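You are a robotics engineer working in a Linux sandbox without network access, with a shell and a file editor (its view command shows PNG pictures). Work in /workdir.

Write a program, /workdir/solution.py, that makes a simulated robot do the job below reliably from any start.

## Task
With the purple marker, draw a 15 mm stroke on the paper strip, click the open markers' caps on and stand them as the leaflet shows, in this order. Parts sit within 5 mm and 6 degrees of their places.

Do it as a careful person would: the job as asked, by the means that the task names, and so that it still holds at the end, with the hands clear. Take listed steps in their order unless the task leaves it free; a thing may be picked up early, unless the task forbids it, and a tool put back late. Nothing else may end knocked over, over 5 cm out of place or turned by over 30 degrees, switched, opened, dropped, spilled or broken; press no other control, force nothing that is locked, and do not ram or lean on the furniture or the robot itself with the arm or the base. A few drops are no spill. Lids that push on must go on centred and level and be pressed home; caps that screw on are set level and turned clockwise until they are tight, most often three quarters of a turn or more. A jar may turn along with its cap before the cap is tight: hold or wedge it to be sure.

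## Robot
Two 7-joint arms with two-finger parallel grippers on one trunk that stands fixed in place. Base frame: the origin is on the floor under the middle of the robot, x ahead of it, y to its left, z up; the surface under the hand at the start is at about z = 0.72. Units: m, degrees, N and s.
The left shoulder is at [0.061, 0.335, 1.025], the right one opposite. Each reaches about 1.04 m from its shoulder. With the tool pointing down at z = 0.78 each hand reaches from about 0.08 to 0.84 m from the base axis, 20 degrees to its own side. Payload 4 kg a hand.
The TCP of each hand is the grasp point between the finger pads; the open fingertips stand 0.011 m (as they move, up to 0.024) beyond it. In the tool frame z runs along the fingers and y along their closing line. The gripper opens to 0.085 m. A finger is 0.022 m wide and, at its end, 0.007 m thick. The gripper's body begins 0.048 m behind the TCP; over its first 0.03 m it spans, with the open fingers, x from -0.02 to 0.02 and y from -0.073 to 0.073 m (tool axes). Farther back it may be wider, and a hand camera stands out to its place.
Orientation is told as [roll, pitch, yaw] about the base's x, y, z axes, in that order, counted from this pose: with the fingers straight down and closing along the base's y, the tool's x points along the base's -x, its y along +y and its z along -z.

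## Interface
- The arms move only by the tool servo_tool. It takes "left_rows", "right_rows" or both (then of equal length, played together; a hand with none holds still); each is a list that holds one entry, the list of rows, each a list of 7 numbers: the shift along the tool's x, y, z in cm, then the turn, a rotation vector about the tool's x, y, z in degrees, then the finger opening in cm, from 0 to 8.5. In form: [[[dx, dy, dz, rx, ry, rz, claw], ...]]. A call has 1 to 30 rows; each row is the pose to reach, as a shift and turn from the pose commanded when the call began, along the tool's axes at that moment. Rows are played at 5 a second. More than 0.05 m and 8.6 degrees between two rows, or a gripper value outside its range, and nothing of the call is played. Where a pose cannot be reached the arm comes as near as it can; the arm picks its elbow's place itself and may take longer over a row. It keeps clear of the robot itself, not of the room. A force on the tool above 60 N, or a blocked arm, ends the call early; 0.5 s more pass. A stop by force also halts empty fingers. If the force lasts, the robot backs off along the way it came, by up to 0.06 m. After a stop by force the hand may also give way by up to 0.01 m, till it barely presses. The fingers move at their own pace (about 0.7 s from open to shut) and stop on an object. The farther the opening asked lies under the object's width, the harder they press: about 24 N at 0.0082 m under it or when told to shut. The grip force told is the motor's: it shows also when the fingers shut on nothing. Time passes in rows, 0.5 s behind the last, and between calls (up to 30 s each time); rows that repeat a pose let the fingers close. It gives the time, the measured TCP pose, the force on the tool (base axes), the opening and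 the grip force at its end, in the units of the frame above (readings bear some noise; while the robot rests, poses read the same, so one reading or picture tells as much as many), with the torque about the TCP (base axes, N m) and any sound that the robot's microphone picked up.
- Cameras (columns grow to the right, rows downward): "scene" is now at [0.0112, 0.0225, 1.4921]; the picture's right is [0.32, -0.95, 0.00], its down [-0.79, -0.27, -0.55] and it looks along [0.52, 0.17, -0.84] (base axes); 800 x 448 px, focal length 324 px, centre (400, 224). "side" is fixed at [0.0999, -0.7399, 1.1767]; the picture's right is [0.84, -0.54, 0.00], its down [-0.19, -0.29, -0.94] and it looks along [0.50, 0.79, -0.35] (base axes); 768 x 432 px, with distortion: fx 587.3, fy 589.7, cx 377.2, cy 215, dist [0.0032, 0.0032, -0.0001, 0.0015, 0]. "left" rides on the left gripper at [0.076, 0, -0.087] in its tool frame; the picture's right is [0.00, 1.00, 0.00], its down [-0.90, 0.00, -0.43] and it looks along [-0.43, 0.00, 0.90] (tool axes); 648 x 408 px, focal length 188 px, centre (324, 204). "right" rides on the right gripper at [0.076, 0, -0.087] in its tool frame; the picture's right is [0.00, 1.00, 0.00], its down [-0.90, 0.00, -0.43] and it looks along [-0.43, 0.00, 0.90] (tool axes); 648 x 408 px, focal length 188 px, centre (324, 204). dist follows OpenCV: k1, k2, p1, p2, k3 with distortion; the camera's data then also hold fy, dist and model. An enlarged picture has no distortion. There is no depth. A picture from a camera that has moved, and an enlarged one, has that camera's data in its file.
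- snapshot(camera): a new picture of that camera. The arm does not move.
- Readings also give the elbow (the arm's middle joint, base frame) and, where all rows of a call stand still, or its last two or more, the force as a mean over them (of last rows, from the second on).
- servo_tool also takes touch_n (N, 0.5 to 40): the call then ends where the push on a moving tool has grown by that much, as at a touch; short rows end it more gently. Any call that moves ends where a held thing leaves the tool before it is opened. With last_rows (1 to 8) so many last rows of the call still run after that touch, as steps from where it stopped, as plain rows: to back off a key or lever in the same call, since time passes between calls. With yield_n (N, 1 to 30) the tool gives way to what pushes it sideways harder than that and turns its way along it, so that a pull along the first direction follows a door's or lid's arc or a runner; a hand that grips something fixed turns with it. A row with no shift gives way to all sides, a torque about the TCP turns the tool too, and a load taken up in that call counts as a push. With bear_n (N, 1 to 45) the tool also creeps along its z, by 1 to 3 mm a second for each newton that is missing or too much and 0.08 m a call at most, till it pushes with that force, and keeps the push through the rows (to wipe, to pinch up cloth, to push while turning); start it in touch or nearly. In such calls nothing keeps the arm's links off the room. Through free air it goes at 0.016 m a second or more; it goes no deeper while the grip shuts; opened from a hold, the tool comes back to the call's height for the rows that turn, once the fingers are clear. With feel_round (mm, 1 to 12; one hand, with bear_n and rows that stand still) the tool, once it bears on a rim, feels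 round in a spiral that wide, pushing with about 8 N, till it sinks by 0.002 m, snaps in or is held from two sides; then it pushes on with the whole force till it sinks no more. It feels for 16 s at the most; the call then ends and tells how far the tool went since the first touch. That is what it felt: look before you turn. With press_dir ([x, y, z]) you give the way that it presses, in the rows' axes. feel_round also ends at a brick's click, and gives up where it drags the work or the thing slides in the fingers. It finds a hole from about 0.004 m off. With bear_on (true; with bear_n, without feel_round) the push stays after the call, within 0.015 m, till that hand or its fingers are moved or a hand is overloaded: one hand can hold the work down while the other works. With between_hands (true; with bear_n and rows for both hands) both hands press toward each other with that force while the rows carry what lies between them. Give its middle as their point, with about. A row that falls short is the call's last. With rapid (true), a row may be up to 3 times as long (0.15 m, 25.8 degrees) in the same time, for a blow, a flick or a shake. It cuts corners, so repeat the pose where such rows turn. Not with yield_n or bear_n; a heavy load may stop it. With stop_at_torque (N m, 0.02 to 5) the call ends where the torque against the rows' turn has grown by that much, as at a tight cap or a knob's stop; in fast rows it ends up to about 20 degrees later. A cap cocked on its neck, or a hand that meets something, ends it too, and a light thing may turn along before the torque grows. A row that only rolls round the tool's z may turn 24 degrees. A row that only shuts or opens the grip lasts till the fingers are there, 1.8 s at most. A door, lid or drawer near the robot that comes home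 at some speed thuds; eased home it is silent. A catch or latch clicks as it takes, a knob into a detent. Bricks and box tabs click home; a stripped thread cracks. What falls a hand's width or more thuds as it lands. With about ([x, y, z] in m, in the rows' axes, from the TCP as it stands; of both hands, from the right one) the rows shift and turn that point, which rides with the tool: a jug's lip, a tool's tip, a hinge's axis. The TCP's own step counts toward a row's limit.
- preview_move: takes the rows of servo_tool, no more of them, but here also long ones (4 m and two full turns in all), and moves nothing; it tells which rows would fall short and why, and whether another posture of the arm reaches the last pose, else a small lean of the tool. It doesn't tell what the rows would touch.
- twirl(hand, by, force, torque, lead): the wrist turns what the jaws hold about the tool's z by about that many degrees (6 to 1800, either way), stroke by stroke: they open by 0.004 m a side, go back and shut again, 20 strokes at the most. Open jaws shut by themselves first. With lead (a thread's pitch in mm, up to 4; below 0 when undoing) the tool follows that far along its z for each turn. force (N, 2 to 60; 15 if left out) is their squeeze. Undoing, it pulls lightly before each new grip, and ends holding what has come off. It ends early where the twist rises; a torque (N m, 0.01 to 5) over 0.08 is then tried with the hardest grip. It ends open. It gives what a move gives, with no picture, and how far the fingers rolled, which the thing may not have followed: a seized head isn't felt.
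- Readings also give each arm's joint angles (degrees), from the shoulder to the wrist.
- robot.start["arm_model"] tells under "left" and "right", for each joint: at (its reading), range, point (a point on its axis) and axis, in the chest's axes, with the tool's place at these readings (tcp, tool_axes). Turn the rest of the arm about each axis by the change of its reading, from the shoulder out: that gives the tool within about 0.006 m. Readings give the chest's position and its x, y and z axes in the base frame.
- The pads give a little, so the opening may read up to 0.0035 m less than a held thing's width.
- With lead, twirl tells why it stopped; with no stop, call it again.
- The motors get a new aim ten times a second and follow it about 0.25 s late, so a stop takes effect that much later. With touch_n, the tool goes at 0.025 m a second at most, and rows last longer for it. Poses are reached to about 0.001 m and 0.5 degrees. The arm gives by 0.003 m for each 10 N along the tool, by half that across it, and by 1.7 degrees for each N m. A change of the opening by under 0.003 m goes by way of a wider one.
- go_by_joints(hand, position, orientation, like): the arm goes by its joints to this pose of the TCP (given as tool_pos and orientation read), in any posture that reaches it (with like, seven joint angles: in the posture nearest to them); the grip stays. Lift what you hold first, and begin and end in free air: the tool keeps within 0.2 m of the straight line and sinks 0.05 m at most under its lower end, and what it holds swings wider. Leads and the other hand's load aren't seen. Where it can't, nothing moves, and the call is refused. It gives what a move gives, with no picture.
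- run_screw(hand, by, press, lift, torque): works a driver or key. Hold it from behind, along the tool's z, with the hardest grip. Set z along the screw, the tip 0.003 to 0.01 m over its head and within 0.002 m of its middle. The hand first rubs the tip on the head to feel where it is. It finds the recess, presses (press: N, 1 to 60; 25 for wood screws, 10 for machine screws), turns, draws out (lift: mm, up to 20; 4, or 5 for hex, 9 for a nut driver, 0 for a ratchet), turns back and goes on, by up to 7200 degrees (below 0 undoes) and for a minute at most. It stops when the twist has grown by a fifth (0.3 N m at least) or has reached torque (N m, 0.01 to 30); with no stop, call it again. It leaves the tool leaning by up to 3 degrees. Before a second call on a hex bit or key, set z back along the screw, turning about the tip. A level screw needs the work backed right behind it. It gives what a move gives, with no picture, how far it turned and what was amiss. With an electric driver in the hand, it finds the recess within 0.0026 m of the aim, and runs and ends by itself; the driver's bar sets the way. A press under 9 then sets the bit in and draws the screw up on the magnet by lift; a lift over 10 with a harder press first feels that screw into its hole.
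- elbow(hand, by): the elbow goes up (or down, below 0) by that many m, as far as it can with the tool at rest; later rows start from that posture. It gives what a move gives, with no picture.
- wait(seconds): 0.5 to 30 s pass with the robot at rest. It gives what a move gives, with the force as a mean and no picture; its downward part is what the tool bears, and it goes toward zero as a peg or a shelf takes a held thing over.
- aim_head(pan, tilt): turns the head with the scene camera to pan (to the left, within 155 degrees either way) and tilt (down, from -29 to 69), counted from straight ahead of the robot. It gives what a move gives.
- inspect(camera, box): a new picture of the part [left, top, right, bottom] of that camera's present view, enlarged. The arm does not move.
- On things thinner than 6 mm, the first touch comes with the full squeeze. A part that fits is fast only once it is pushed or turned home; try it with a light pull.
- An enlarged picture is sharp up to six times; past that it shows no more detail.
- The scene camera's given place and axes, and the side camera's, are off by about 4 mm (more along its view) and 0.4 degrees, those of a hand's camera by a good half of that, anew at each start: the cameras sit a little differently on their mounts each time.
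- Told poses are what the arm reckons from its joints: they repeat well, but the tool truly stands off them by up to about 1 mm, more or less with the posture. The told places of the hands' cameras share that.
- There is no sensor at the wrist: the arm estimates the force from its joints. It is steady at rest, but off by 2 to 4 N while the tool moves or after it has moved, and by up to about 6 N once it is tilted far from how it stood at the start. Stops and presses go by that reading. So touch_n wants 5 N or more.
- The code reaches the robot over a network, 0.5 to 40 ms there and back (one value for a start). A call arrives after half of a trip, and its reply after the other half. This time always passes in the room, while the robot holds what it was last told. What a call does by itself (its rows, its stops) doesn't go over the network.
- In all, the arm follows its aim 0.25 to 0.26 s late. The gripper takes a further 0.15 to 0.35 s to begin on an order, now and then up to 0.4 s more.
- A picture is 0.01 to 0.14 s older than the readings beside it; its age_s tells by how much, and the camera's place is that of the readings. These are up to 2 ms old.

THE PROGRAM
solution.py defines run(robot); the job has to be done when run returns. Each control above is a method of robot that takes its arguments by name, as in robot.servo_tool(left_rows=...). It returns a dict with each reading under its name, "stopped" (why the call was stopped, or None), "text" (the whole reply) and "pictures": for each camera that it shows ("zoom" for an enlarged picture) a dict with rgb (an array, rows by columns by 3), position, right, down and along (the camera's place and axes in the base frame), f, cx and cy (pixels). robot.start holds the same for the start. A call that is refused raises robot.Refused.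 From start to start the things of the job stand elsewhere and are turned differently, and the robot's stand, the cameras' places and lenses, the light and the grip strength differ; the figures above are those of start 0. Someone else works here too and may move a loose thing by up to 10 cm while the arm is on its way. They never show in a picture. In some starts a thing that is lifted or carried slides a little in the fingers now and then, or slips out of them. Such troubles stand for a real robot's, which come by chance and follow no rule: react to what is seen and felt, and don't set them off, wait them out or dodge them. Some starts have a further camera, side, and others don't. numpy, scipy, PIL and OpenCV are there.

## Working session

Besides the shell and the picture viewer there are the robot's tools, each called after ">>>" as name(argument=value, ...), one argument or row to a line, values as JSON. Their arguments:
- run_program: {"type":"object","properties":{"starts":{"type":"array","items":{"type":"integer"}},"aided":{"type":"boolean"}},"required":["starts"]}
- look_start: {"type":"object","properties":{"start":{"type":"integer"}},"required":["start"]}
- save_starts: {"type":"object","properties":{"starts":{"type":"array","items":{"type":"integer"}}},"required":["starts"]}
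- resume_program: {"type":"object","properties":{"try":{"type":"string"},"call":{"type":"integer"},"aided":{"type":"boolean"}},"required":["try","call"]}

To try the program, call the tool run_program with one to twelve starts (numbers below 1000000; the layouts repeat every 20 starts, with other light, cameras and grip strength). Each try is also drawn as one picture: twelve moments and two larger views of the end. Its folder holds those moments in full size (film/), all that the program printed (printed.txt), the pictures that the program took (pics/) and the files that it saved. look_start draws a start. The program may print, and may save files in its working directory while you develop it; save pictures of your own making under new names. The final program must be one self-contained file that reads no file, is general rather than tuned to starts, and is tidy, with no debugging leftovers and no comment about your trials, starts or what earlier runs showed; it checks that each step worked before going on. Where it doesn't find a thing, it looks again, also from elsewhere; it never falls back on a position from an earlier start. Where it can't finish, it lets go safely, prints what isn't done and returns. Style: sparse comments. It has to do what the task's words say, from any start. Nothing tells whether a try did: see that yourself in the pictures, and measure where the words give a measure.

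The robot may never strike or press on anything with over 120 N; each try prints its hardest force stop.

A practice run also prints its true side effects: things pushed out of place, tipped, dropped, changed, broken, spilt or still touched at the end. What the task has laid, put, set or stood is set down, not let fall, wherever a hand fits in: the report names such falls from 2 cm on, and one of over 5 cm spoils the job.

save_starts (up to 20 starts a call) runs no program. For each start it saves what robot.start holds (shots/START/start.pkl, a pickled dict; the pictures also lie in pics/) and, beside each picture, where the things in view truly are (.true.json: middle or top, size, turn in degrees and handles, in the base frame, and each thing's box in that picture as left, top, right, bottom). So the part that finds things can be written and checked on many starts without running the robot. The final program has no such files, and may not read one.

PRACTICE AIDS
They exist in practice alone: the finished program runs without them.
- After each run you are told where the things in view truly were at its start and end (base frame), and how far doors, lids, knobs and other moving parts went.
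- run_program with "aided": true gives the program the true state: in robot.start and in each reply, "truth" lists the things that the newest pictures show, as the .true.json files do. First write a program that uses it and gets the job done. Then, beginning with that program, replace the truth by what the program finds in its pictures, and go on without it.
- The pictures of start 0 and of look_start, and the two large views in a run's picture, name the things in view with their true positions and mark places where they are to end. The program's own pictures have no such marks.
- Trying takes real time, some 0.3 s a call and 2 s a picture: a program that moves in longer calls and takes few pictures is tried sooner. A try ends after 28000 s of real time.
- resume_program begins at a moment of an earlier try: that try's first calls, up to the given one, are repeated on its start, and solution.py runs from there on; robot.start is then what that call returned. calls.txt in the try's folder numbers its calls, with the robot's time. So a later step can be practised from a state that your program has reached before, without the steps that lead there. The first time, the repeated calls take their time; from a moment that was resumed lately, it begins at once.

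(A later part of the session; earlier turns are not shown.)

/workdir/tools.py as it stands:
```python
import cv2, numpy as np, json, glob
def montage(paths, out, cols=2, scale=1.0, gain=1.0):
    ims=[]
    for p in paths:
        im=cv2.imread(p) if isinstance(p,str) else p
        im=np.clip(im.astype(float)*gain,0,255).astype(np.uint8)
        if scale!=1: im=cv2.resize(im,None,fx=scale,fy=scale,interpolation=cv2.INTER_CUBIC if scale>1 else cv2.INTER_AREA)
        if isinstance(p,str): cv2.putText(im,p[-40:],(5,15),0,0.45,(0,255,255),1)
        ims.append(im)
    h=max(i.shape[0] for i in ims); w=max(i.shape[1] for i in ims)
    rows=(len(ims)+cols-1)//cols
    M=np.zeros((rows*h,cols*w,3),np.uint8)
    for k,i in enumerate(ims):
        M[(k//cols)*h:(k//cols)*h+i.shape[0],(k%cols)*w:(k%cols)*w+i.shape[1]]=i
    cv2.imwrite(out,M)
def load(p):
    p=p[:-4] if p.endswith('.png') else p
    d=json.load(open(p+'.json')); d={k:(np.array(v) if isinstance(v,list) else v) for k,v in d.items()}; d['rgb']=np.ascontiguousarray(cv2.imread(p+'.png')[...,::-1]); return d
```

View /workdir/tmp/m.png

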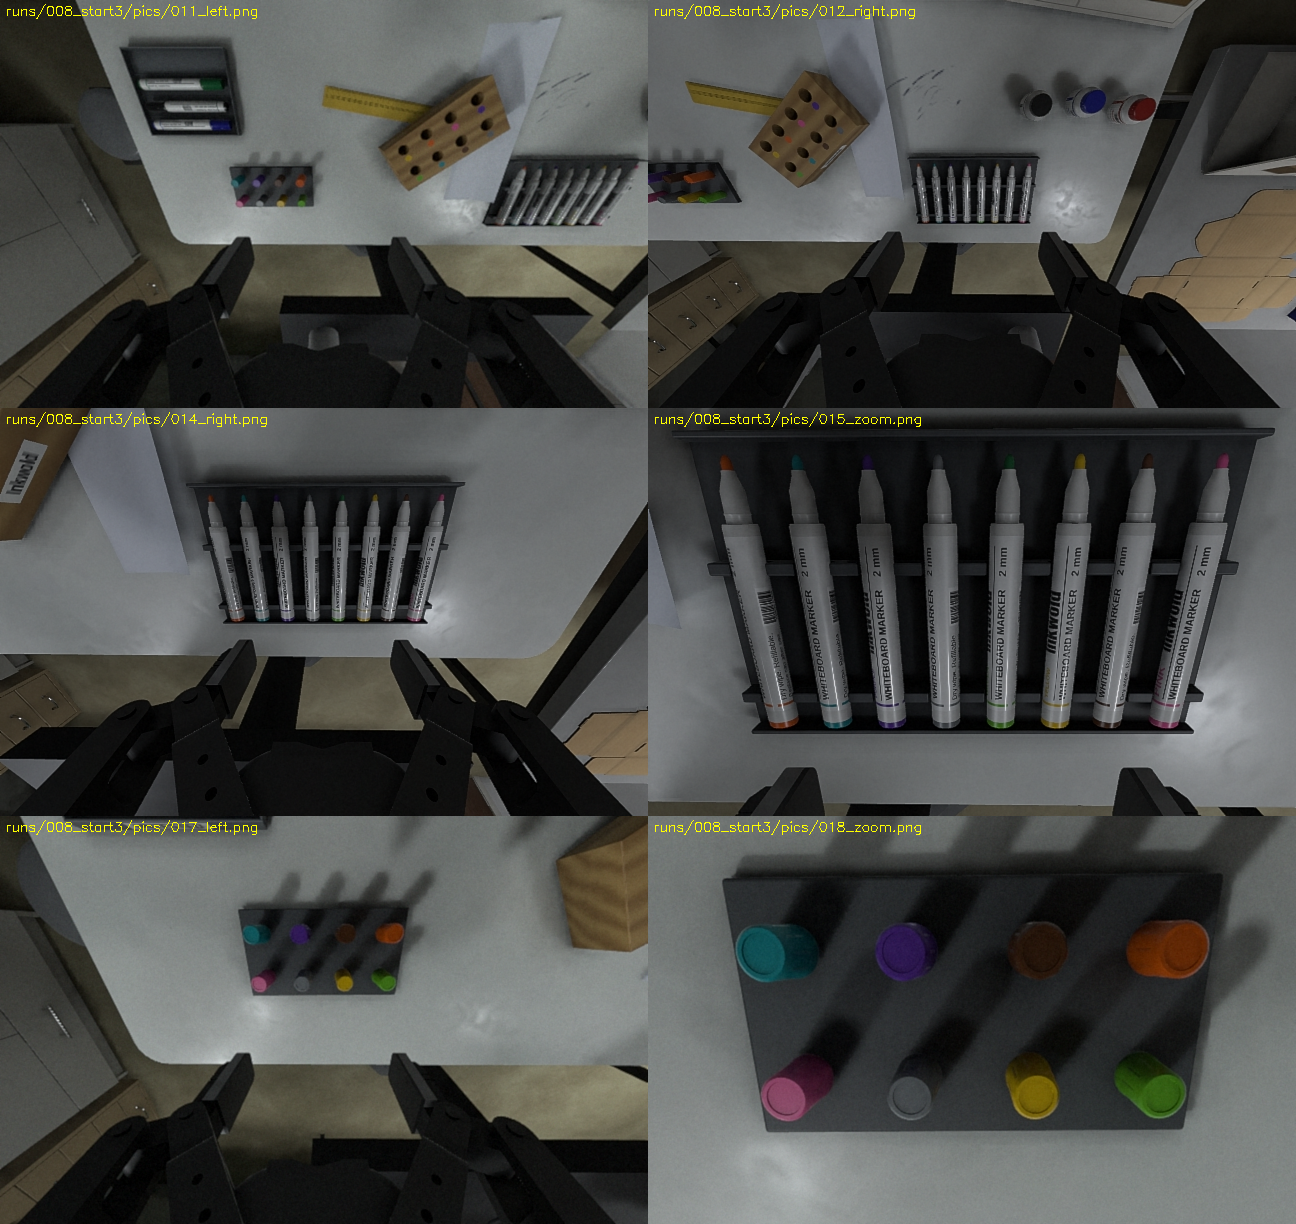

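View /workdir/tmp/m2.png

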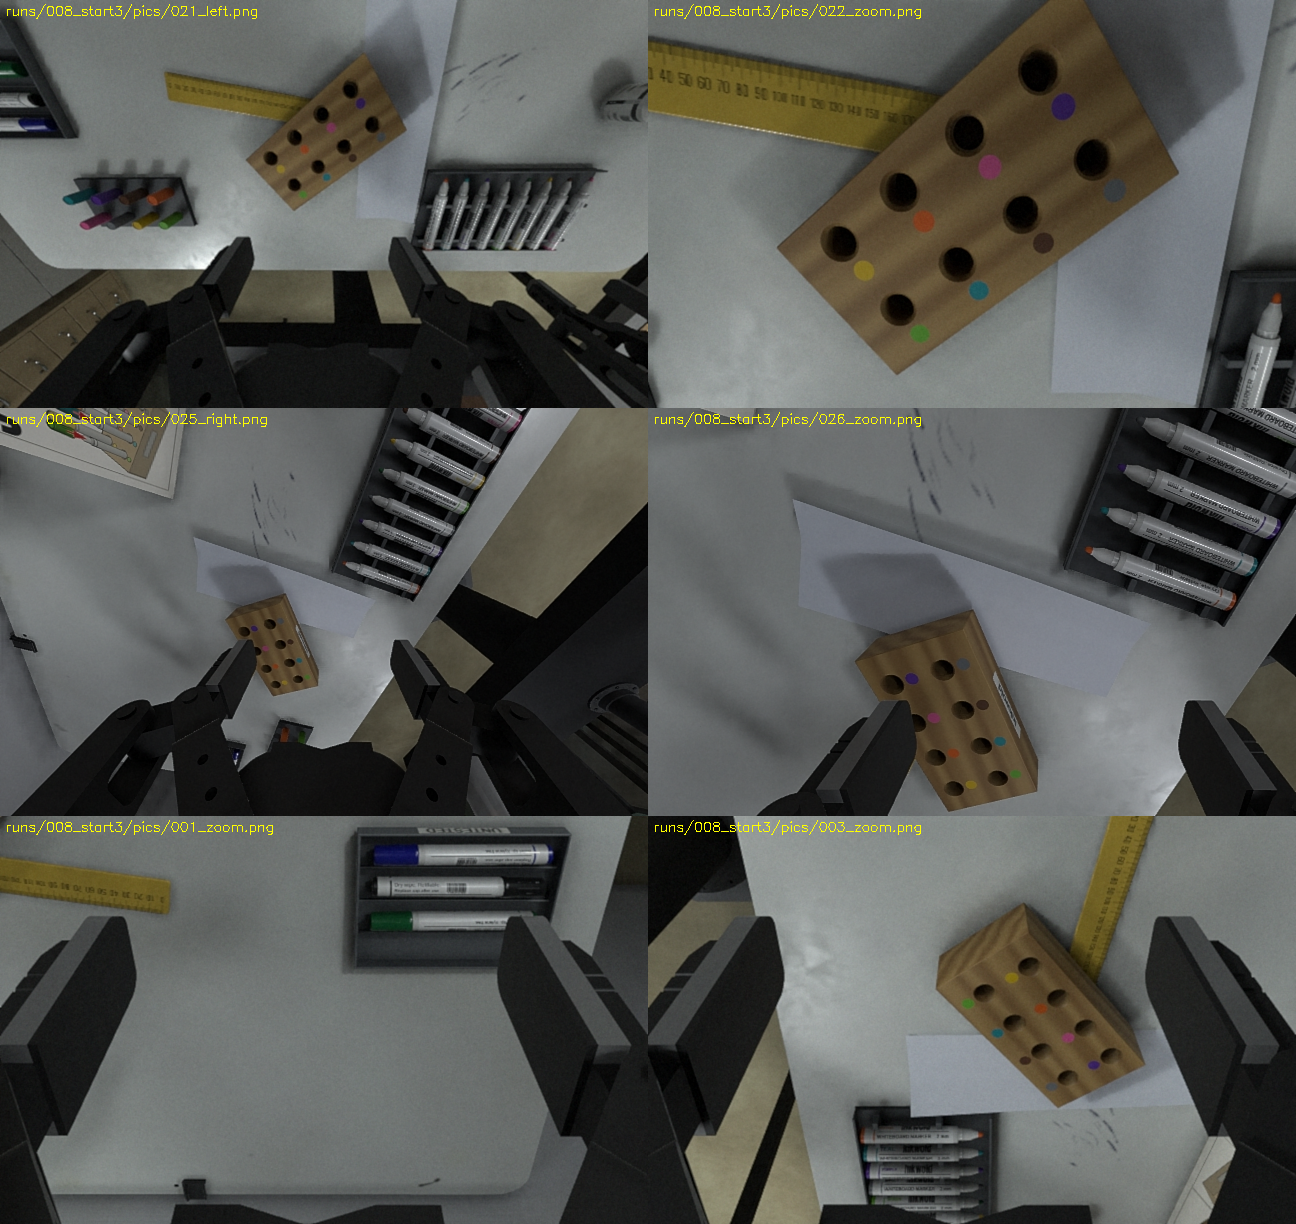

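```bash
cd /workdir; ls runs/002_start0/pics runs/004_start0/pics runs/005_start0/pics runs/006_start0/pics runs/003_start0/pics | grep png | tr '\n' ' '; ls tmp pics; cat runs/004_start0/calls.txt | tr '\n' ';' | cut -c1-1500
```

```text
000_left.png 000_right.png 000_scene.png 000_side.png 001_zoom.png 003_right.png 004_zoom.png 008_right.png 009_zoom.png 010_zoom.png 011_zoom.png 015_left.png 016_zoom.png 018_left.png 019_zoom.png 022_left.png 023_zoom.png 024_zoom.png 025_zoom.png 000_left.png 000_right.png 000_scene.png 000_side.png 006_right.png 008_zoom.png 012_right.png 023_right.png 027_right.png 000_left.png 000_right.png 000_scene.png 000_side.png 010_right.png 022_right.png 023_zoom.png 027_right.png 028_zoom.png 033_right.png 036_left.png 041_left.png 042_zoom.png 045_left.png 046_right.png 047_side.png 048_scene.png 048_right.png 063_right.png 064_zoom.png 069_right.png 072_left.png 073_zoom.png 079_left.png 080_right.png 052_right.png 053_zoom.png 056_right.png 057_zoom.png pics:

tmp:
a.png
b.png
layouts.txt
m.png
m2.png
side0.png
side1.png
side2.png
side3.png
1 8.1 s go_by_joints;2 16.1 s go_by_joints;3 17.9 s servo_tool;4 20.0 s servo_tool;5 21.8 s servo_tool;6 23.3 s servo_tool;7 23.3 s snapshot;8 26.6 s servo_tool;9 28.7 s servo_tool;10 31.4 s servo_tool;11 32.5 s servo_tool;12 33.6 s servo_tool;13 34.8 s servo_tool;14 35.9 s servo_tool;15 37.0 s servo_tool;16 38.1 s servo_tool;17 38.1 s snapshot;18 38.2 s inspect;19 40.9 s servo_tool;20 42.2 s servo_tool;21 42.3 s snapshot;22 42.3 s inspect;23 44.2 s servo_tool;24 47.9 s servo_tool;25 52.4 s servo_tool;26 52.4 s snapshot;27 54.1 s servo_tool;28 54.1 s snapshot;29 56.3 s servo_tool;30 58.2 s servo_tool;31 59.8 s servo_tool;32 59.8 s snapshot;33 59.8 s inspect;34 61.5 s servo_tool;35 64.5 s servo_tool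;36 64.5 s snapshot;37 64.6 s snapshot;38 64.6 s snapshot;39 64.6 s snapshot;
```

```bash
cd /workdir; python3 -c "
from tools import *
montage(['runs/002_start0/pics/001_zoom.png'],'tmp/m.png',1,1.5,1.5)
d='runs/004_start0/pics/'
montage([d+x+'.png' for x in ['033_right','045_left','046_right','047_side']],'tmp/m2.png',2,1,1.3)
"
```

```text
(no output)
```

View /workdir/tmp/m.png

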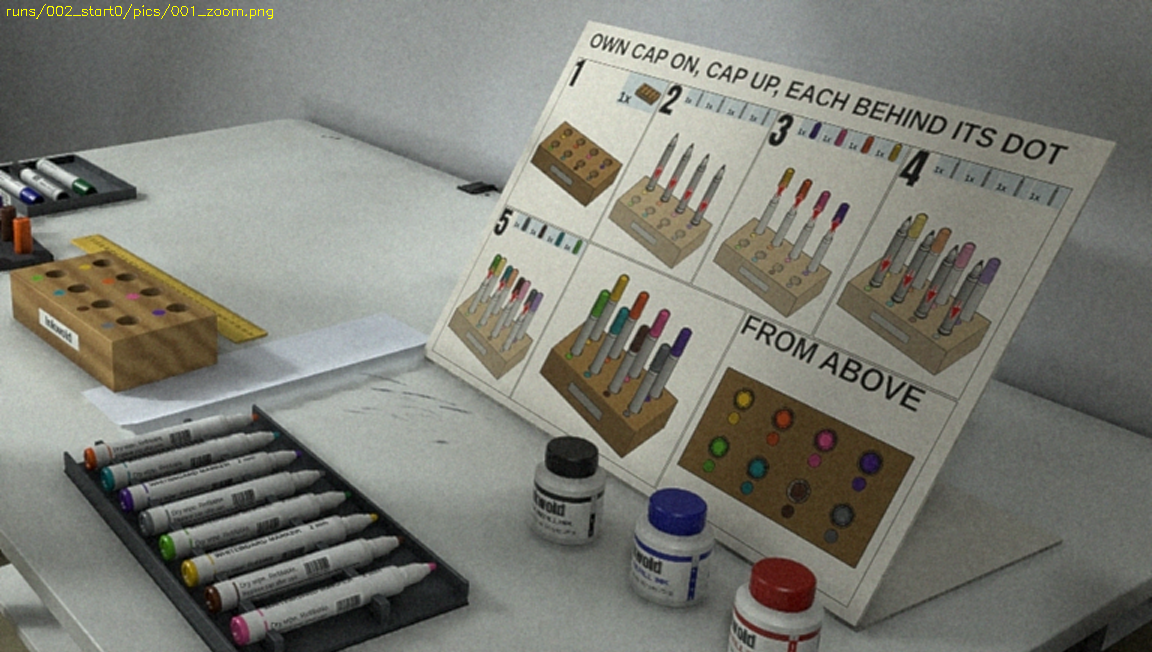

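View /workdir/tmp/m2.png

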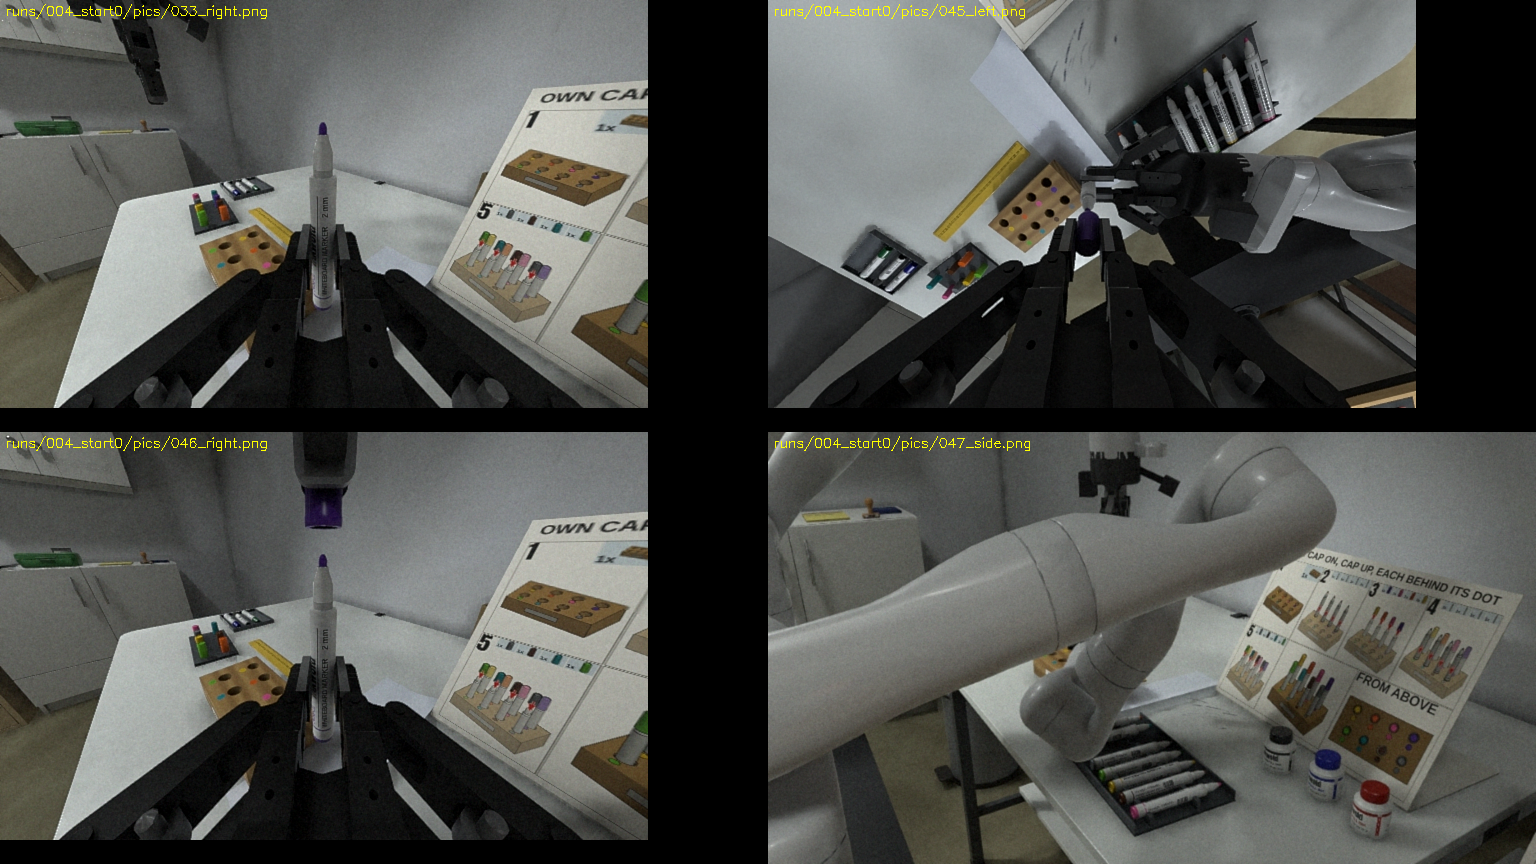

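```bash
cd /workdir
python3 -c "
from lib import *
import pickle,glob
np.set_printoptions(suppress=True,linewidth=200,precision=2)
for s in (3,14):
  D=pickle.load(open(f'runs/008_start{s}/data2.pkl','rb'))
  for k,p in D.items():
    if k=='truth' or 'zoom' in k: continue
    C=np.stack([p['right'],p['down'],p['along']],1); M=p['R'].T@C
    N=np.array([[0,1,0],[-0.9028,0,-0.43],[-0.43,0,0.9028]]).T
    print(s,k,p['R'].T@(p['position']-p['tcp'])*1000,Rotation.from_matrix(M@N.T).as_rotvec(degrees=True),p['tcp']*1000,p['gap'])
S=pickle.load(open('shots/0/start.pkl','rb'))
for n in ('left','right'): print(n,S['arm_model'][n]['range'],S['arm_model'][n]['at'])
print(S.keys())
print(D['truth'].keys()); print(D['truth']['purple marker'],D['truth']['purple marker cap'],D['truth']['bamboo stand'])
"; cat runs/008_start3/printed.txt runs/008_start14/printed.txt
```

```text
3 left_f0 [ 75.7   -0.43 -87.1 ] [ 0.05 -0.05 -0.03] [ 563.4  460.2 1000.2] 0.085
3 left_f1 [ 75.05  -0.05 -86.87] [-0.04 -0.07 -0.02] [ 592.2  395.8 1009.9] 0.085
3 right_f0 [ 76.     0.43 -87.5 ] [ 0.01 -0.09 -0.03] [ 450.7  -93.8 1066.7] 0.085
3 right_f1 [ 76.45   0.02 -87.17] [ 0.02 -0.08 -0.02] [ 535.4 -131.9 1043.6] 0.085
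3 L_survey [ 75.9  -0.1 -86.7] [-0.08 -0.01 -0.07] [ 619.8  329.8 1020.7] 0.085
3 R_survey [ 75.6   -0.44 -87.36] [-0.04  0.04 -0.  ] [ 620.1 -169.8 1019.9] 0.085
3 tray [ 75.55  -0.31 -87.13] [-0.02  0.01  0.02] [ 509.9 -171.5  860.4] 0.085
3 caps [ 75.6    0.48 -87.1 ] [-0.04 -0.01 -0.02] [503.9 438.7 859.5] 0.085
3 stand [ 75.55   0.33 -87.13] [-0.    0.04  0.05] [616.3 122.8 929.6] 0.085
3 paper [ 75.32   0.16 -87.57] [-0.    0.07 -0.02] [625.9 -36.8 949.7] 0.085
14 left_f0 [ 76.05   0.28 -87.03] [-0.07 -0.03 -0.07] [ 427.9  335.3 1076.6] 0.0853
14 left_f1 [ 76.     0.77 -87.  ] [-0.02 -0.07 -0.09] [ 524.5  332.5 1048.4] 0.0853
14 right_f0 [ 75.1   -0.05 -87.2 ] [-0.03  0.05 -0.06] [ 450.4  -90.  1058.2] 0.0853
14 right_f1 [ 75.8    0.72 -87.1 ] [ 0.07  0.02 -0.05] [ 535.5 -130.1 1039.6] 0.0853
14 L_survey [ 74.8   -0.26 -87.5 ] [ 0.07 -0.   -0.01] [ 620.8  330.2 1019.7] 0.0853
14 R_survey [ 76.4   -0.15 -87.2 ] [ 0.05 -0.05 -0.05] [ 620.  -169.9 1020.1] 0.0853
14 tray [ 76.1   -0.15 -87.2 ] [ 0.05 -0.06 -0.08] [ 499.5 -192.   859.9] 0.0853
14 caps [ 75.25   0.03 -86.97] [ 0.06 -0.11 -0.04] [505.4 418.4 860.2] 0.0853
14 stand [ 74.9    0.13 -86.7 ] [ 0.11 -0.01  0.02] [521.1 211.9 930. ] 0.0853
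14 paper [ 75.85  -0.66 -87.37] [ 0.04 -0.06 -0.08] [624.4 -36.6 949.9] 0.0853
left [[-175.0, 175.0], [-126.0, 126.0], [-175.0, 175.0], [2.0, 145.0], [-175.0, 175.0], [-117.0, 117.0], [-175.0, 175.0]] [12.5, 15.93, 35.07, 91.42, -9.39, 75.62, -156.13]
right [[-175.0, 175.0], [-126.0, 126.0], [-175.0, 175.0], [2.0, 145.0], [-175.0, 175.0], [-117.0, 117.0], [-175.0, 175.0]] [46.7, 20.58, 0.16, 74.57, -0.1, 84.77, 133.41]
dict_keys(['stopped', 'text', 't', 'left_tool_pos', 'left_orientation', 'left_contact_force', 'left_ft_torque', 'left_finger_gap', 'left_gripper_force', 'left_joint angles', 'left_elbow', 'right_tool_pos', 'right_orientation', 'right_contact_force', 'right_ft_torque', 'right_finger_gap', 'right_gripper_force', 'right_joint angles', 'right_elbow', 'chest position', 'chest axes', 'head pan, tilt', 'pictures', 'arm_model'])
dict_keys(['purple marker', 'paper strip', 'bamboo stand', 'yellow marker', 'orange marker', 'pink marker', 'lime marker', 'teal marker', 'brown marker', 'grey marker', 'yellow marker cap', 'orange marker cap', 'pink marker cap', 'purple marker cap', 'lime marker cap', 'teal marker cap'])
{'name': 'purple marker', 'centre': [0.531, -0.146, 0.738], 'size': [0.016, 0.016, 0.132], 'yaw': -90.0, 'tilt': 90, 'foot_top_z': [0.727, 0.748]} {'name': 'purple marker cap', 'centre': [0.578, 0.439, 0.745], 'size': [0.017, 0.017, 0.034], 'yaw': -91.0, 'tilt': 0, 'foot_top_z': [0.728, 0.762]} {'name': 'bamboo stand', 'centre': [0.561, 0.212, 0.743], 'size': [0.184, 0.096, 0.046], 'yaw': 76.0, 'tilt': 0, 'foot_top_z': [0.72, 0.766]}
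left [10.8, 36.6, 22.2, 61.0, -13.0, 84.6, 8.7] [-0.0002 -0.0002  0.0007]
right [23.5, 40.1, 18.0, 54.1, -11.7, 87.5, -8.8] [ 1.e-04  2.e-04 -1.e-04]
[-0.0001  0.0002 -0.0003]
left [158.8, -40.4, 139.5, 61.5, 24.7, 86.0, -13.8] [ 0.0008  0.0002 -0.0003]
right [24.0, 40.0, 18.8, 54.3, -11.8, 87.3, -8.9] [0.e+00 1.e-04 1.e-04]
[-6.e-04  4.e-04 -1.e-04]
```

```bash
cd /workdir; cat > src/a_core.py <<'E'
"""Draw a test stroke with the purple marker, then cap each open marker and stand it behind its dot.

The right hand takes a marker from the tray and offers it nib up. The left hand clicks the cap
on, keeps hold of the cap and lowers the marker into its hole. Lengths in m, angles in degrees.
"""
import itertools
from collections import namedtuple

import cv2
import numpy as np
from scipy.optimize import linear_sum_assignment
from scipy.spatial.transform import Rotation

TABLE = 0.72
UP = np.array([0.0, 0.0, 1.0])
TOOL_DOWN = np.diag([-1.0, 1.0, -1.0])
CAMERA_AT = np.array([0.0757, 0.0, -0.0872])
CAMERA_AXES = np.array([[0, -0.9028, -0.43], [1, 0, 0], [0, -0.43, 0.9028]])


class Setback(Exception):
    """A step did not work; the job looks again and repeats it."""


def unit(v):
    return v / np.maximum(np.linalg.norm(v, axis=-1, keepdims=True), 1e-9)


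def heading(yaw):
    a = np.radians(yaw)
    return np.stack([np.cos(a), np.sin(a), np.zeros_like(a)], -1)


def azimuth(v):
    return float(np.degrees(np.arctan2(v[1], v[0])))


def wrap(angle):
    return (angle + 180) % 360 - 180


def at_height(p, z):
    return np.array([p[0], p[1], z])


def facing(yaw, dip=0.0):
    """Tool axes: fingers down, camera side toward yaw, then tipped so that this side dips."""
    return Rotation.from_euler('ZY', [yaw, dip], degrees=True).as_matrix() @ np.diag([1.0, -1.0, -1.0])


def swing(a, b):
    """The least rotation that takes direction a to direction b."""
    normal = np.cross(a, b)
    return Rotation.from_rotvec(unit(normal) * np.arctan2(np.linalg.norm(normal), a @ b)).as_matrix()


def climb(score, start, step, rounds=5, reach=2):
    """Maximise a vectorised score on ever finer grids around start."""
    best, step = np.array(start, float), np.array(step, float)
    grid = np.array(list(itertools.product(*[range(-reach, reach + 1) if s else [0] for s in step])))
    for _ in range(rounds):
        trial = best + grid * step
        value = score(trial)
        best, step = trial[np.argmax(value)], step / 2
    return best, float(value.max())


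class View:
    """A picture with its camera; mount is the camera's shift in its own axes."""

    def __init__(self, picture, mount=(0, 0, 0), white=(1, 1, 1)):
        self.axes = np.stack([picture['right'], picture['down'], picture['along']], 1)
        self.tool = Rotation.from_matrix(self.axes @ CAMERA_AXES.T).as_matrix()
        self.tcp = picture['position'] - self.tool @ CAMERA_AT
        self.origin = picture['position'] + self.axes @ np.asarray(mount, float)
        self.f, self.centre = picture['f'], np.array([picture['cx'], picture['cy']])
        self.rgb = (picture['rgb'].astype(np.float32) + 4) / np.float32(white)
        self.log = np.log(cv2.GaussianBlur(self.rgb, (0, 0), 0.7))

    def project(self, points):
        d = (points - self.origin) @ self.axes
        return self.centre + self.f * d[..., :2] / np.maximum(d[..., 2:], 1e-3)

    def sees(self, points, margin=2):
        uv = self.project(points)
        return np.all((uv > margin) & (uv < np.array(self.rgb.shape[1::-1]) - margin), axis=-1)

    def sample(self, points, image=None):
        image = self.log if image is None else image
        uv = (self.project(points) - 0.5).astype(np.float32).reshape(-1, 2)
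        count = len(uv)
        uv = np.resize(np.clip(uv, -9, 2000), (-(-count // 1024), 1024, 2))
        out = cv2.remap(image, uv, None, cv2.INTER_LINEAR, borderMode=cv2.BORDER_REPLICATE)
        return out.reshape(uv.shape[0] * 1024, -1)[:count].reshape(points.shape[:-1] + image.shape[2:])

    def pixel_size(self, point):
        return float((point - self.origin) @ self.axes[:, 2]) / self.f


E
cat > src/f_arm.py <<'E'
class Arm:
    """One arm with its hand camera; tcp and axes are the pose that it has been told."""

    def __init__(self, robot, name):
        self.robot, self.name = robot, name
        self.mount, self.white = np.zeros(3), np.ones(3)
        self.claw = 0.085
        self.tcp = np.zeros(3)
        self.axes = np.eye(3)
        self.read(robot.start)

    def read(self, reply):
        self.reply = reply
        self.gap = reply[self.name + '_finger_gap']
        self.force = np.array(reply[self.name + '_contact_force'])
        self.felt = np.array(reply[self.name + '_tool_pos'])
        axes = Rotation.from_euler('xyz', reply[self.name + '_orientation'], degrees=True).as_matrix() @ TOOL_DOWN
        if reply['stopped'] or np.linalg.norm(self.felt - self.tcp) > 0.003 or np.abs(axes - self.axes).max() > 0.02:
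            self.tcp, self.axes = self.felt, axes

    def rows(self, stops, step):
        """Rows along straight lines through stops, each a pair of TCP and tool axes."""
        rows, tcp, axes = [], self.tcp, self.axes
        for to, to_axes in stops:
            turn = Rotation.from_matrix(axes.T @ to_axes).as_rotvec()
            count = int(max(np.linalg.norm(to - tcp) / step, np.linalg.norm(turn) / 0.14)) + 1
            for k in np.arange(1, count + 1) / count:
                rows.append((tcp + k * (to - tcp), axes @ Rotation.from_rotvec(k * turn).as_matrix()))
            tcp, axes = to, to_axes
        return rows

    def encode(self, rows):
        return {self.name + '_rows': [[
            [*(100 * self.axes.T @ (tcp - self.tcp)).tolist(),
             *Rotation.from_matrix(self.axes.T @ axes).as_rotvec(degrees=True).tolist(), 100 * self.claw]
            for tcp, axes in rows]]}

    def follow(self, stops, claw=None, step=0.04, hold=0, **options):
        """Go through stops; False if a touch or anything else ends the move early."""
        self.claw = self.claw if claw is None else claw
        rows = self.rows(stops, step)
        rows += rows[-1:] * hold
        for k in range(0, len(rows), 30):
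            reply = self.robot.servo_tool(**self.encode(rows[k:k + 30]), **options)
            self.tcp, self.axes = rows[k:k + 30][-1]
            self.read(reply)
            if reply['stopped']:
                return False
        return True

    def move(self, tcp=None, axes=None, **options):
        return self.follow([(self.tcp if tcp is None else tcp, self.axes if axes is None else axes)], **options)

    def grip(self, claw):
        self.move(claw=claw, hold=2)

    def take_posture(self, tcp, axes, like):
        orientation = Rotation.from_matrix(axes @ TOOL_DOWN).as_euler('xyz', degrees=True)
        self.read(self.robot.go_by_joints(hand=self.name, position=list(tcp), orientation=orientation.tolist(), like=like))

    def look(self, points=None, margin=0.01):
        """A picture of the whole view, or enlarged around points."""
        if points is None:
            reply, key = self.robot.snapshot(camera=self.name), self.name
        else:
            seen = ((np.reshape(points, (-1, 3)) - self.tcp) @ self.axes - CAMERA_AT) @ CAMERA_AXES
            depth = np.maximum(seen[:, 2:], 0.03)
            size = np.array(self.robot.start['pictures'][self.name]['rgb'].shape[1::-1])
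            f = self.robot.start['pictures'][self.name]['f']
            low = (size / 2 + f * (seen[:, :2] - margin) / depth).min(0)
            high = (size / 2 + f * (seen[:, :2] + margin) / depth).max(0)
            half = size / 2 * np.clip(((high - low) / size).max(), 1 / 5, 1)
            middle = np.clip((low + high) / 2, half, size - half)
            box = [int(v) for v in (*(middle - half), *(middle + half))]
            reply, key = self.robot.inspect(camera=self.name, box=box), 'zoom'
        view = View(reply['pictures'][key], self.mount, self.white)
        self.read(reply)
        self.tcp, self.axes = view.tcp, view.tool
        return view


E
cat > aided1.py <<'E'
import pickle
np.set_printoptions(suppress=True,linewidth=200,precision=1)
ORDER=['purple','yellow','orange','pink','lime','teal','brown','grey']
HOLES=dict(yellow=(-63,29),orange=(-21,29),pink=(21,29),purple=(63,29),lime=(-63,-17),teal=(-21,-17),brown=(21,-17),grey=(63,-17))
def run(robot):
    L,R=Arm(robot,'left'),Arm(robot,'right')
    T={}; out={}
    def upd(r,tag=''):
        for t in r.get('truth',[]):
            o=T.get(t['name'])
            if o is not None and t['name'].split()[0]!=upd.c and np.linalg.norm(np.subtract(o['centre'],t['centre']))>0.002: print('  MOVED',tag,t['name'],o['centre'],o['yaw'],'->',t['centre'],t['yaw'],t.get('tilt'),'t',r['t'])
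            T[t['name']]=t
    upd.c=''
    upd(robot.start)
    def C(n): return np.array(T[n]['centre'])
    def look(a,tag,pts=None,m=0.01):
        v=a.look(pts,m); upd(a.reply,tag)
        p=list(a.reply['pictures'].values())[0]; p['gap']=a.gap; p['truth']=dict(T); out[tag]=p
        return v
    def mv(a,tag,*args,**kw):
        ok=a.follow(*args,**kw) if isinstance(args[0],list) else a.move(*args,**kw)
        upd(a.reply,tag)
        if not ok and 'touch_n' not in kw: print('  STOP',tag,a.reply['stopped'],a.reply.get('heard'),a.gap,a.felt*1000,'t',a.reply['t'])
        return ok
    def inhand(a,n): return (C(n)-a.felt)@a.axes*1000,T[n]['tilt']
    L.take_posture([0.52,0.35,1.06],facing(0),[0,30,0,70,0,80,0]); R.take_posture([0.52,-0.2,1.06],facing(0),[20,30,10,70,0,80,0])
    print(R.reply['left_joint angles'],R.reply['right_joint angles'])
    look(L,'L_survey'); look(R,'R_survey')
    caps0={c:C(c+' marker cap') for c in ORDER if c+' marker cap' in T}
    MEET=np.array([0.54,0.06,1.02]); FR=facing(60,-90); FL=facing(-30)
    try:
      for c in ORDER:
        upd.c=''; mn,cn=c+' marker',c+' marker cap'
        for k in range(2):
            p=C(mn); yaw=wrap(T[mn]['yaw']+90); yaw=yaw if abs(yaw)<90 else wrap(yaw+180); g=p-0.008*heading(yaw)+0.015*UP
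            mv(R,'to marker',[(at_height(R.tcp,max(R.tcp[2],0.85)),R.axes),(at_height(g,0.9),facing(yaw)),(at_height(g,0.80),facing(yaw))] if k==0 else at_height(g,0.8),claw=0.021)
            look(R,c+'_tray',[p-0.07*heading(yaw),p+0.07*heading(yaw)])
            if np.linalg.norm(C(mn)-p)<0.002: break
        ok=mv(R,'down',g,step=0.01,touch_n=10); upd.c=c; R.grip(0)
        print(c,'pick',ok,R.gap,end=' ')
        mv(R,'lift',[(at_height(g,0.9),facing(yaw)),(MEET-FR@[0.074,0,0.015],FR)])
        look(R,c+'_offer',[MEET+0.01*UP,MEET-0.135*UP]); print('inhand',inhand(R,mn),R.gap,R.reply['right_joint angles'] if c=='purple' else '')
        def capat():
            if cn in T: return C(cn)
            a,b=('yellow','pink') if c=='grey' else ('orange','purple')
            return (caps0[a]+caps0[b])/2
        for k in range(2):
            p=capat(); g=p+0.021*UP
            mv(L,'to cap',[(at_height(g,0.93),FL),(at_height(g,0.81),FL)] if k==0 else at_height(g,0.81),claw=0.03)
            look(L,c+'_plate',[p],0.03)
            if np.linalg.norm(capat()-p)<0.002: break
            print('  CAP MOVED',p,capat())
        ok=mv(L,'down',g,step=0.01,touch_n=10); L.grip(0); print('  cap',ok,L.gap,end=' ')
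        nib=C(mn)+0.066*UP if T[mn]['tilt']<2 else MEET
        if np.linalg.norm(nib-MEET)<0.002: nib=MEET
        mv(L,'lift',[(at_height(g,0.84),FL),(at_height(g,1.0),FL),(nib+[0,0.08,0.06],FL),(nib+0.06*UP,FL)])
        look(L,c+'_meetL',[nib+0.056*UP,nib-0.04*UP]); look(R,c+'_meetR',[nib+0.04*UP,nib-0.05*UP])
        print('inhand',inhand(L,cn) if cn in T else None,L.gap,'marker',inhand(R,mn))
        ok=mv(L,'cap',nib-0.002*UP,step=0.005,touch_n=9); print('  click',ok,L.reply.get('heard'),(L.felt-nib)*1000,L.force,end=' ')
        R.grip(0.04); mv(R,'back',R.tcp-0.08*R.axes[:,2]); look(R,c+'_hangR',[nib+0.01*UP,nib-0.135*UP]); print(inhand(L,mn))
        mv(R,'away',[(R.tcp+[-0.03,-0.15,0],R.axes),(np.array([0.5,-0.25,0.95]),facing(0))])
        def hole():
            s=T['bamboo stand']; return at_height(C('bamboo stand')+HOLES[c][0]/1000*heading(s['yaw'])+HOLES[c][1]/1000*heading(s['yaw']+90),s['centre'][2]+0.023)
        for k in range(2):
            h=hole(); mv(L,'to stand',at_height(h-0.05*FL[:,0],1.025),FL); look(L,c+'_stand',[h+[0.09,0.09,0],h-[0.09,0.09,0],L.tcp,L.tcp-0.14*UP])
            if np.linalg.norm(hole()-h)<0.002: break
        print('  over',inhand(L,mn),L.gap,end=' ')
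        mv(L,'above',[(at_height(h,1.025),FL),(h+0.152*UP,FL)]); look(L,c+'_hole',[h,L.tcp])
        ok=mv(L,'insert',h+0.098*UP,step=0.01,touch_n=6); print('in',ok,(L.felt-h)*1000,end=' ')
        L.grip(0.026); mv(L,'up',at_height(h,0.95)); look(L,c+'_done',[h,h+0.1*UP],0.03); print((C(mn)-h)*1000,T[mn]['tilt'],'t',L.reply['t'])
    finally:
        pickle.dump(out,open('data.pkl','wb'))
E
cat src/a_core.py src/f_arm.py aided1.py > solution.py
```

```text
(no output)
```

>>> run_program(
  starts=[14],
  aided=true,
)

```text
start 14: the program crashed; ended at 16 s after 3 calls; force stops 0; side effects: none; picture: runs/009_start14/film.png
truly, at the start (base frame, m): purple marker middle [0.531, -0.146, 0.738], turned -90.0 degrees; paper strip middle [0.675, 0.023, 0.724], its own corners [[0.526, 0.069, 0.72], [0.527, -0.024, 0.738], [0.824, -0.022, 0.733], [0.823, 0.073, 0.72]], 100% lying open; bamboo stand middle [0.561, 0.212, 0.743], turned 76.0 degrees; yellow marker middle [0.53, -0.239, 0.738], turned -90.0 degrees; orange marker middle [0.531, -0.084, 0.738], turned -90.0 degrees; pink marker middle [0.529, -0.301, 0.738], turned -91.0 degrees; lime marker middle [0.53, -0.208, 0.738], turned -91.0 degrees; teal marker middle [0.531, -0.115, 0.738], turned -91.0 degrees; brown marker middle [0.53, -0.269, 0.738], turned -91.0 degrees; grey marker middle [0.53, -0.177, 0.738], turned -90.0 degrees; yellow marker cap middle [0.534, 0.397, 0.745], turned -91.0 degrees; orange marker cap middle [0.577, 0.355, 0.745], turned -91.0 degrees; pink marker cap middle [0.534, 0.481, 0.745], turned -91.0 degrees; purple marker cap middle [0.578, 0.439, 0.745], turned -91.0 degrees; lime marker cap middle [0.533, 0.355, 0.745], turned -91.0 degrees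; teal marker cap middle [0.578, 0.481, 0.745], turned -91.0 degrees
truly, at the end (base frame, m): purple marker middle [0.531, -0.146, 0.738], turned -90.0 degrees; paper strip middle [0.675, 0.023, 0.724], its own corners [[0.526, 0.069, 0.72], [0.527, -0.024, 0.738], [0.824, -0.022, 0.733], [0.823, 0.073, 0.72]], 100% lying open; bamboo stand middle [0.561, 0.212, 0.743], turned 76.0 degrees; yellow marker middle [0.53, -0.239, 0.738], turned -90.0 degrees; orange marker middle [0.531, -0.084, 0.738], turned -90.0 degrees; pink marker middle [0.529, -0.301, 0.738], turned -91.0 degrees; lime marker middle [0.53, -0.208, 0.738], turned -91.0 degrees; teal marker middle [0.531, -0.115, 0.738], turned -91.0 degrees; brown marker middle [0.53, -0.269, 0.738], turned -91.0 degrees; grey marker middle [0.53, -0.177, 0.738], turned -90.0 degrees; yellow marker cap middle [0.534, 0.397, 0.745], turned -91.0 degrees; orange marker cap middle [0.577, 0.355, 0.745], turned -91.0 degrees; pink marker cap middle [0.534, 0.481, 0.745], turned -91.0 degrees; purple marker cap middle [0.578, 0.439, 0.745], turned -91.0 degrees; lime marker cap middle [0.533, 0.355, 0.745], turned -91.0 degrees; teal marker cap middle [0.578, 0.481, 0.745], turned -91.0 degrees
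[-7.4, 21.2, -7.3, 77.8, 2.7, 81.2, 0.1] [26.4, 23.5, 17.0, 74.8, -6.8, 82.8, -9.6]
Traceback (most recent call last):
  File "solution.py", line 208, in run
    look(L,'L_survey'); look(R,'R_survey')
    ~~~~^^^^^^^^^^^^^^
  File "solution.py", line 197, in look
    v=a.look(pts,m); upd(a.reply,tag)
  File "solution.py", line 176, in look
    self.read(reply)
    ~~~~~~~~~^^^^^^^
  File "solution.py", line 113, in read
    self.gap = reply[self.name + '_finger_gap']
               ~~~~~^^^^^^^^^^^^^^^^^^^^^^^^^^^
KeyError: 'left_finger_gap'
```

```bash
cd /workdir; python3 - <<'E'
s=open('src/f_arm.py').read()
s=s.replace("""        self.read(reply)
        self.tcp, self.axes = view.tcp, view.tool""","""        self.reply, self.tcp, self.axes = reply, view.tcp, view.tool""")
open('src/f_arm.py','w').write(s)
s=open('aided1.py').read()
s=s.replace("'t',r['t'])","'t',r.get('t'))").replace("'t',L.reply['t'])","'t',L.reply.get('t'))")
open('aided1.py','w').write(s)
E
cat src/a_core.py src/f_arm.py aided1.py > solution.py
```

```text
(no output)
```

>>> run_program(
  starts=[14],
  aided=true,
)

```text
start 14: the program crashed; ended at 27 s after 10 calls; force stops 0; side effects: set purple is still touched; picture: runs/010_start14/film.png
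truly, at the start (base frame, m): purple marker middle [0.531, -0.146, 0.738], turned -90.0 degrees; paper strip middle [0.675, 0.023, 0.724], its own corners [[0.526, 0.069, 0.72], [0.527, -0.024, 0.738], [0.824, -0.022, 0.733], [0.823, 0.073, 0.72]], 100% lying open; bamboo stand middle [0.561, 0.212, 0.743], turned 76.0 degrees; yellow marker middle [0.53, -0.239, 0.738], turned -90.0 degrees; orange marker middle [0.531, -0.084, 0.738], turned -90.0 degrees; pink marker middle [0.529, -0.301, 0.738], turned -91.0 degrees; lime marker middle [0.53, -0.208, 0.738], turned -91.0 degrees; teal marker middle [0.531, -0.115, 0.738], turned -91.0 degrees; brown marker middle [0.53, -0.269, 0.738], turned -91.0 degrees; grey marker middle [0.53, -0.177, 0.738], turned -90.0 degrees; yellow marker cap middle [0.534, 0.397, 0.745], turned -91.0 degrees; orange marker cap middle [0.577, 0.355, 0.745], turned -91.0 degrees; pink marker cap middle [0.534, 0.481, 0.745], turned -91.0 degrees; purple marker cap middle [0.578, 0.439, 0.745], turned -91.0 degrees; lime marker cap middle [0.533, 0.355, 0.745], turned -91.0 degrees; teal marker cap middle [0.578, 0.481, 0.745], turned -91.0 degrees
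truly, at the end (base frame, m): purple marker middle [0.54, 0.06, 0.953], turned 25.0 degrees; paper strip middle [0.675, 0.023, 0.724], its own corners [[0.526, 0.069, 0.72], [0.527, -0.024, 0.738], [0.824, -0.022, 0.733], [0.823, 0.073, 0.72]], 100% lying open; bamboo stand middle [0.561, 0.212, 0.743], turned 76.0 degrees; yellow marker middle [0.53, -0.24, 0.738], turned -90.0 degrees; orange marker middle [0.531, -0.085, 0.738], turned -90.0 degrees; pink marker middle [0.529, -0.302, 0.738], turned -90.0 degrees; lime marker middle [0.53, -0.209, 0.738], turned -90.0 degrees; teal marker middle [0.531, -0.116, 0.738], turned -90.0 degrees; brown marker middle [0.53, -0.271, 0.738], turned -90.0 degrees; grey marker middle [0.53, -0.178, 0.738], turned -90.0 degrees; yellow marker cap middle [0.534, 0.397, 0.745], turned -91.0 degrees; orange marker cap middle [0.577, 0.355, 0.745], turned -91.0 degrees; pink marker cap middle [0.534, 0.481, 0.745], turned -91.0 degrees; purple marker cap middle [0.578, 0.439, 0.745], turned -91.0 degrees; lime marker cap middle [0.533, 0.355, 0.745], turned -91.0 degrees; teal marker cap middle [0.578, 0.481, 0.745], turned -91.0 degrees
[-7.3, 21.3, -7.0, 77.6, 2.6, 81.4, 0.5] [25.3, 23.5, 15.0, 74.5, -5.8, 82.9, -10.7]
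purple pick True 0.0152   MOVED lift brown marker [0.53, -0.269, 0.738] -91.0 -> [0.53, -0.271, 0.738] -90.0 90 t 27.3
Traceback (most recent call last):
  File "solution.py", line 221, in run
    look(R,c+'_offer',[MEET+0.01*UP,MEET-0.135*UP]); print('inhand',inhand(R,mn),R.gap,R.reply['right_joint angles'] if c=='purple' else '')
                                                                                       ~~~~~~~^^^^^^^^^^^^^^^^^^^^^^
KeyError: 'right_joint angles'
```

```bash
cd /workdir; python3 - <<'E'
s=open('src/f_arm.py').read()
s=s.replace("""        self.reply, self.tcp, self.axes = reply, view.tcp, view.tool""","""        self.tcp, self.axes = view.tcp, view.tool""")
s=s.replace("        view = View(reply['pictures'][key]","        self.shot = reply\n        view = View(reply['pictures'][key]")
open('src/f_arm.py','w').write(s)
s=open('aided1.py').read()
s=s.replace("v=a.look(pts,m); upd(a.reply,tag)","v=a.look(pts,m); upd(a.shot,tag)").replace("list(a.reply['pictures']","list(a.shot['pictures']")
open('aided1.py','w').write(s)
E
cat src/a_core.py src/f_arm.py aided1.py > solution.py
```

```text
(no output)
```

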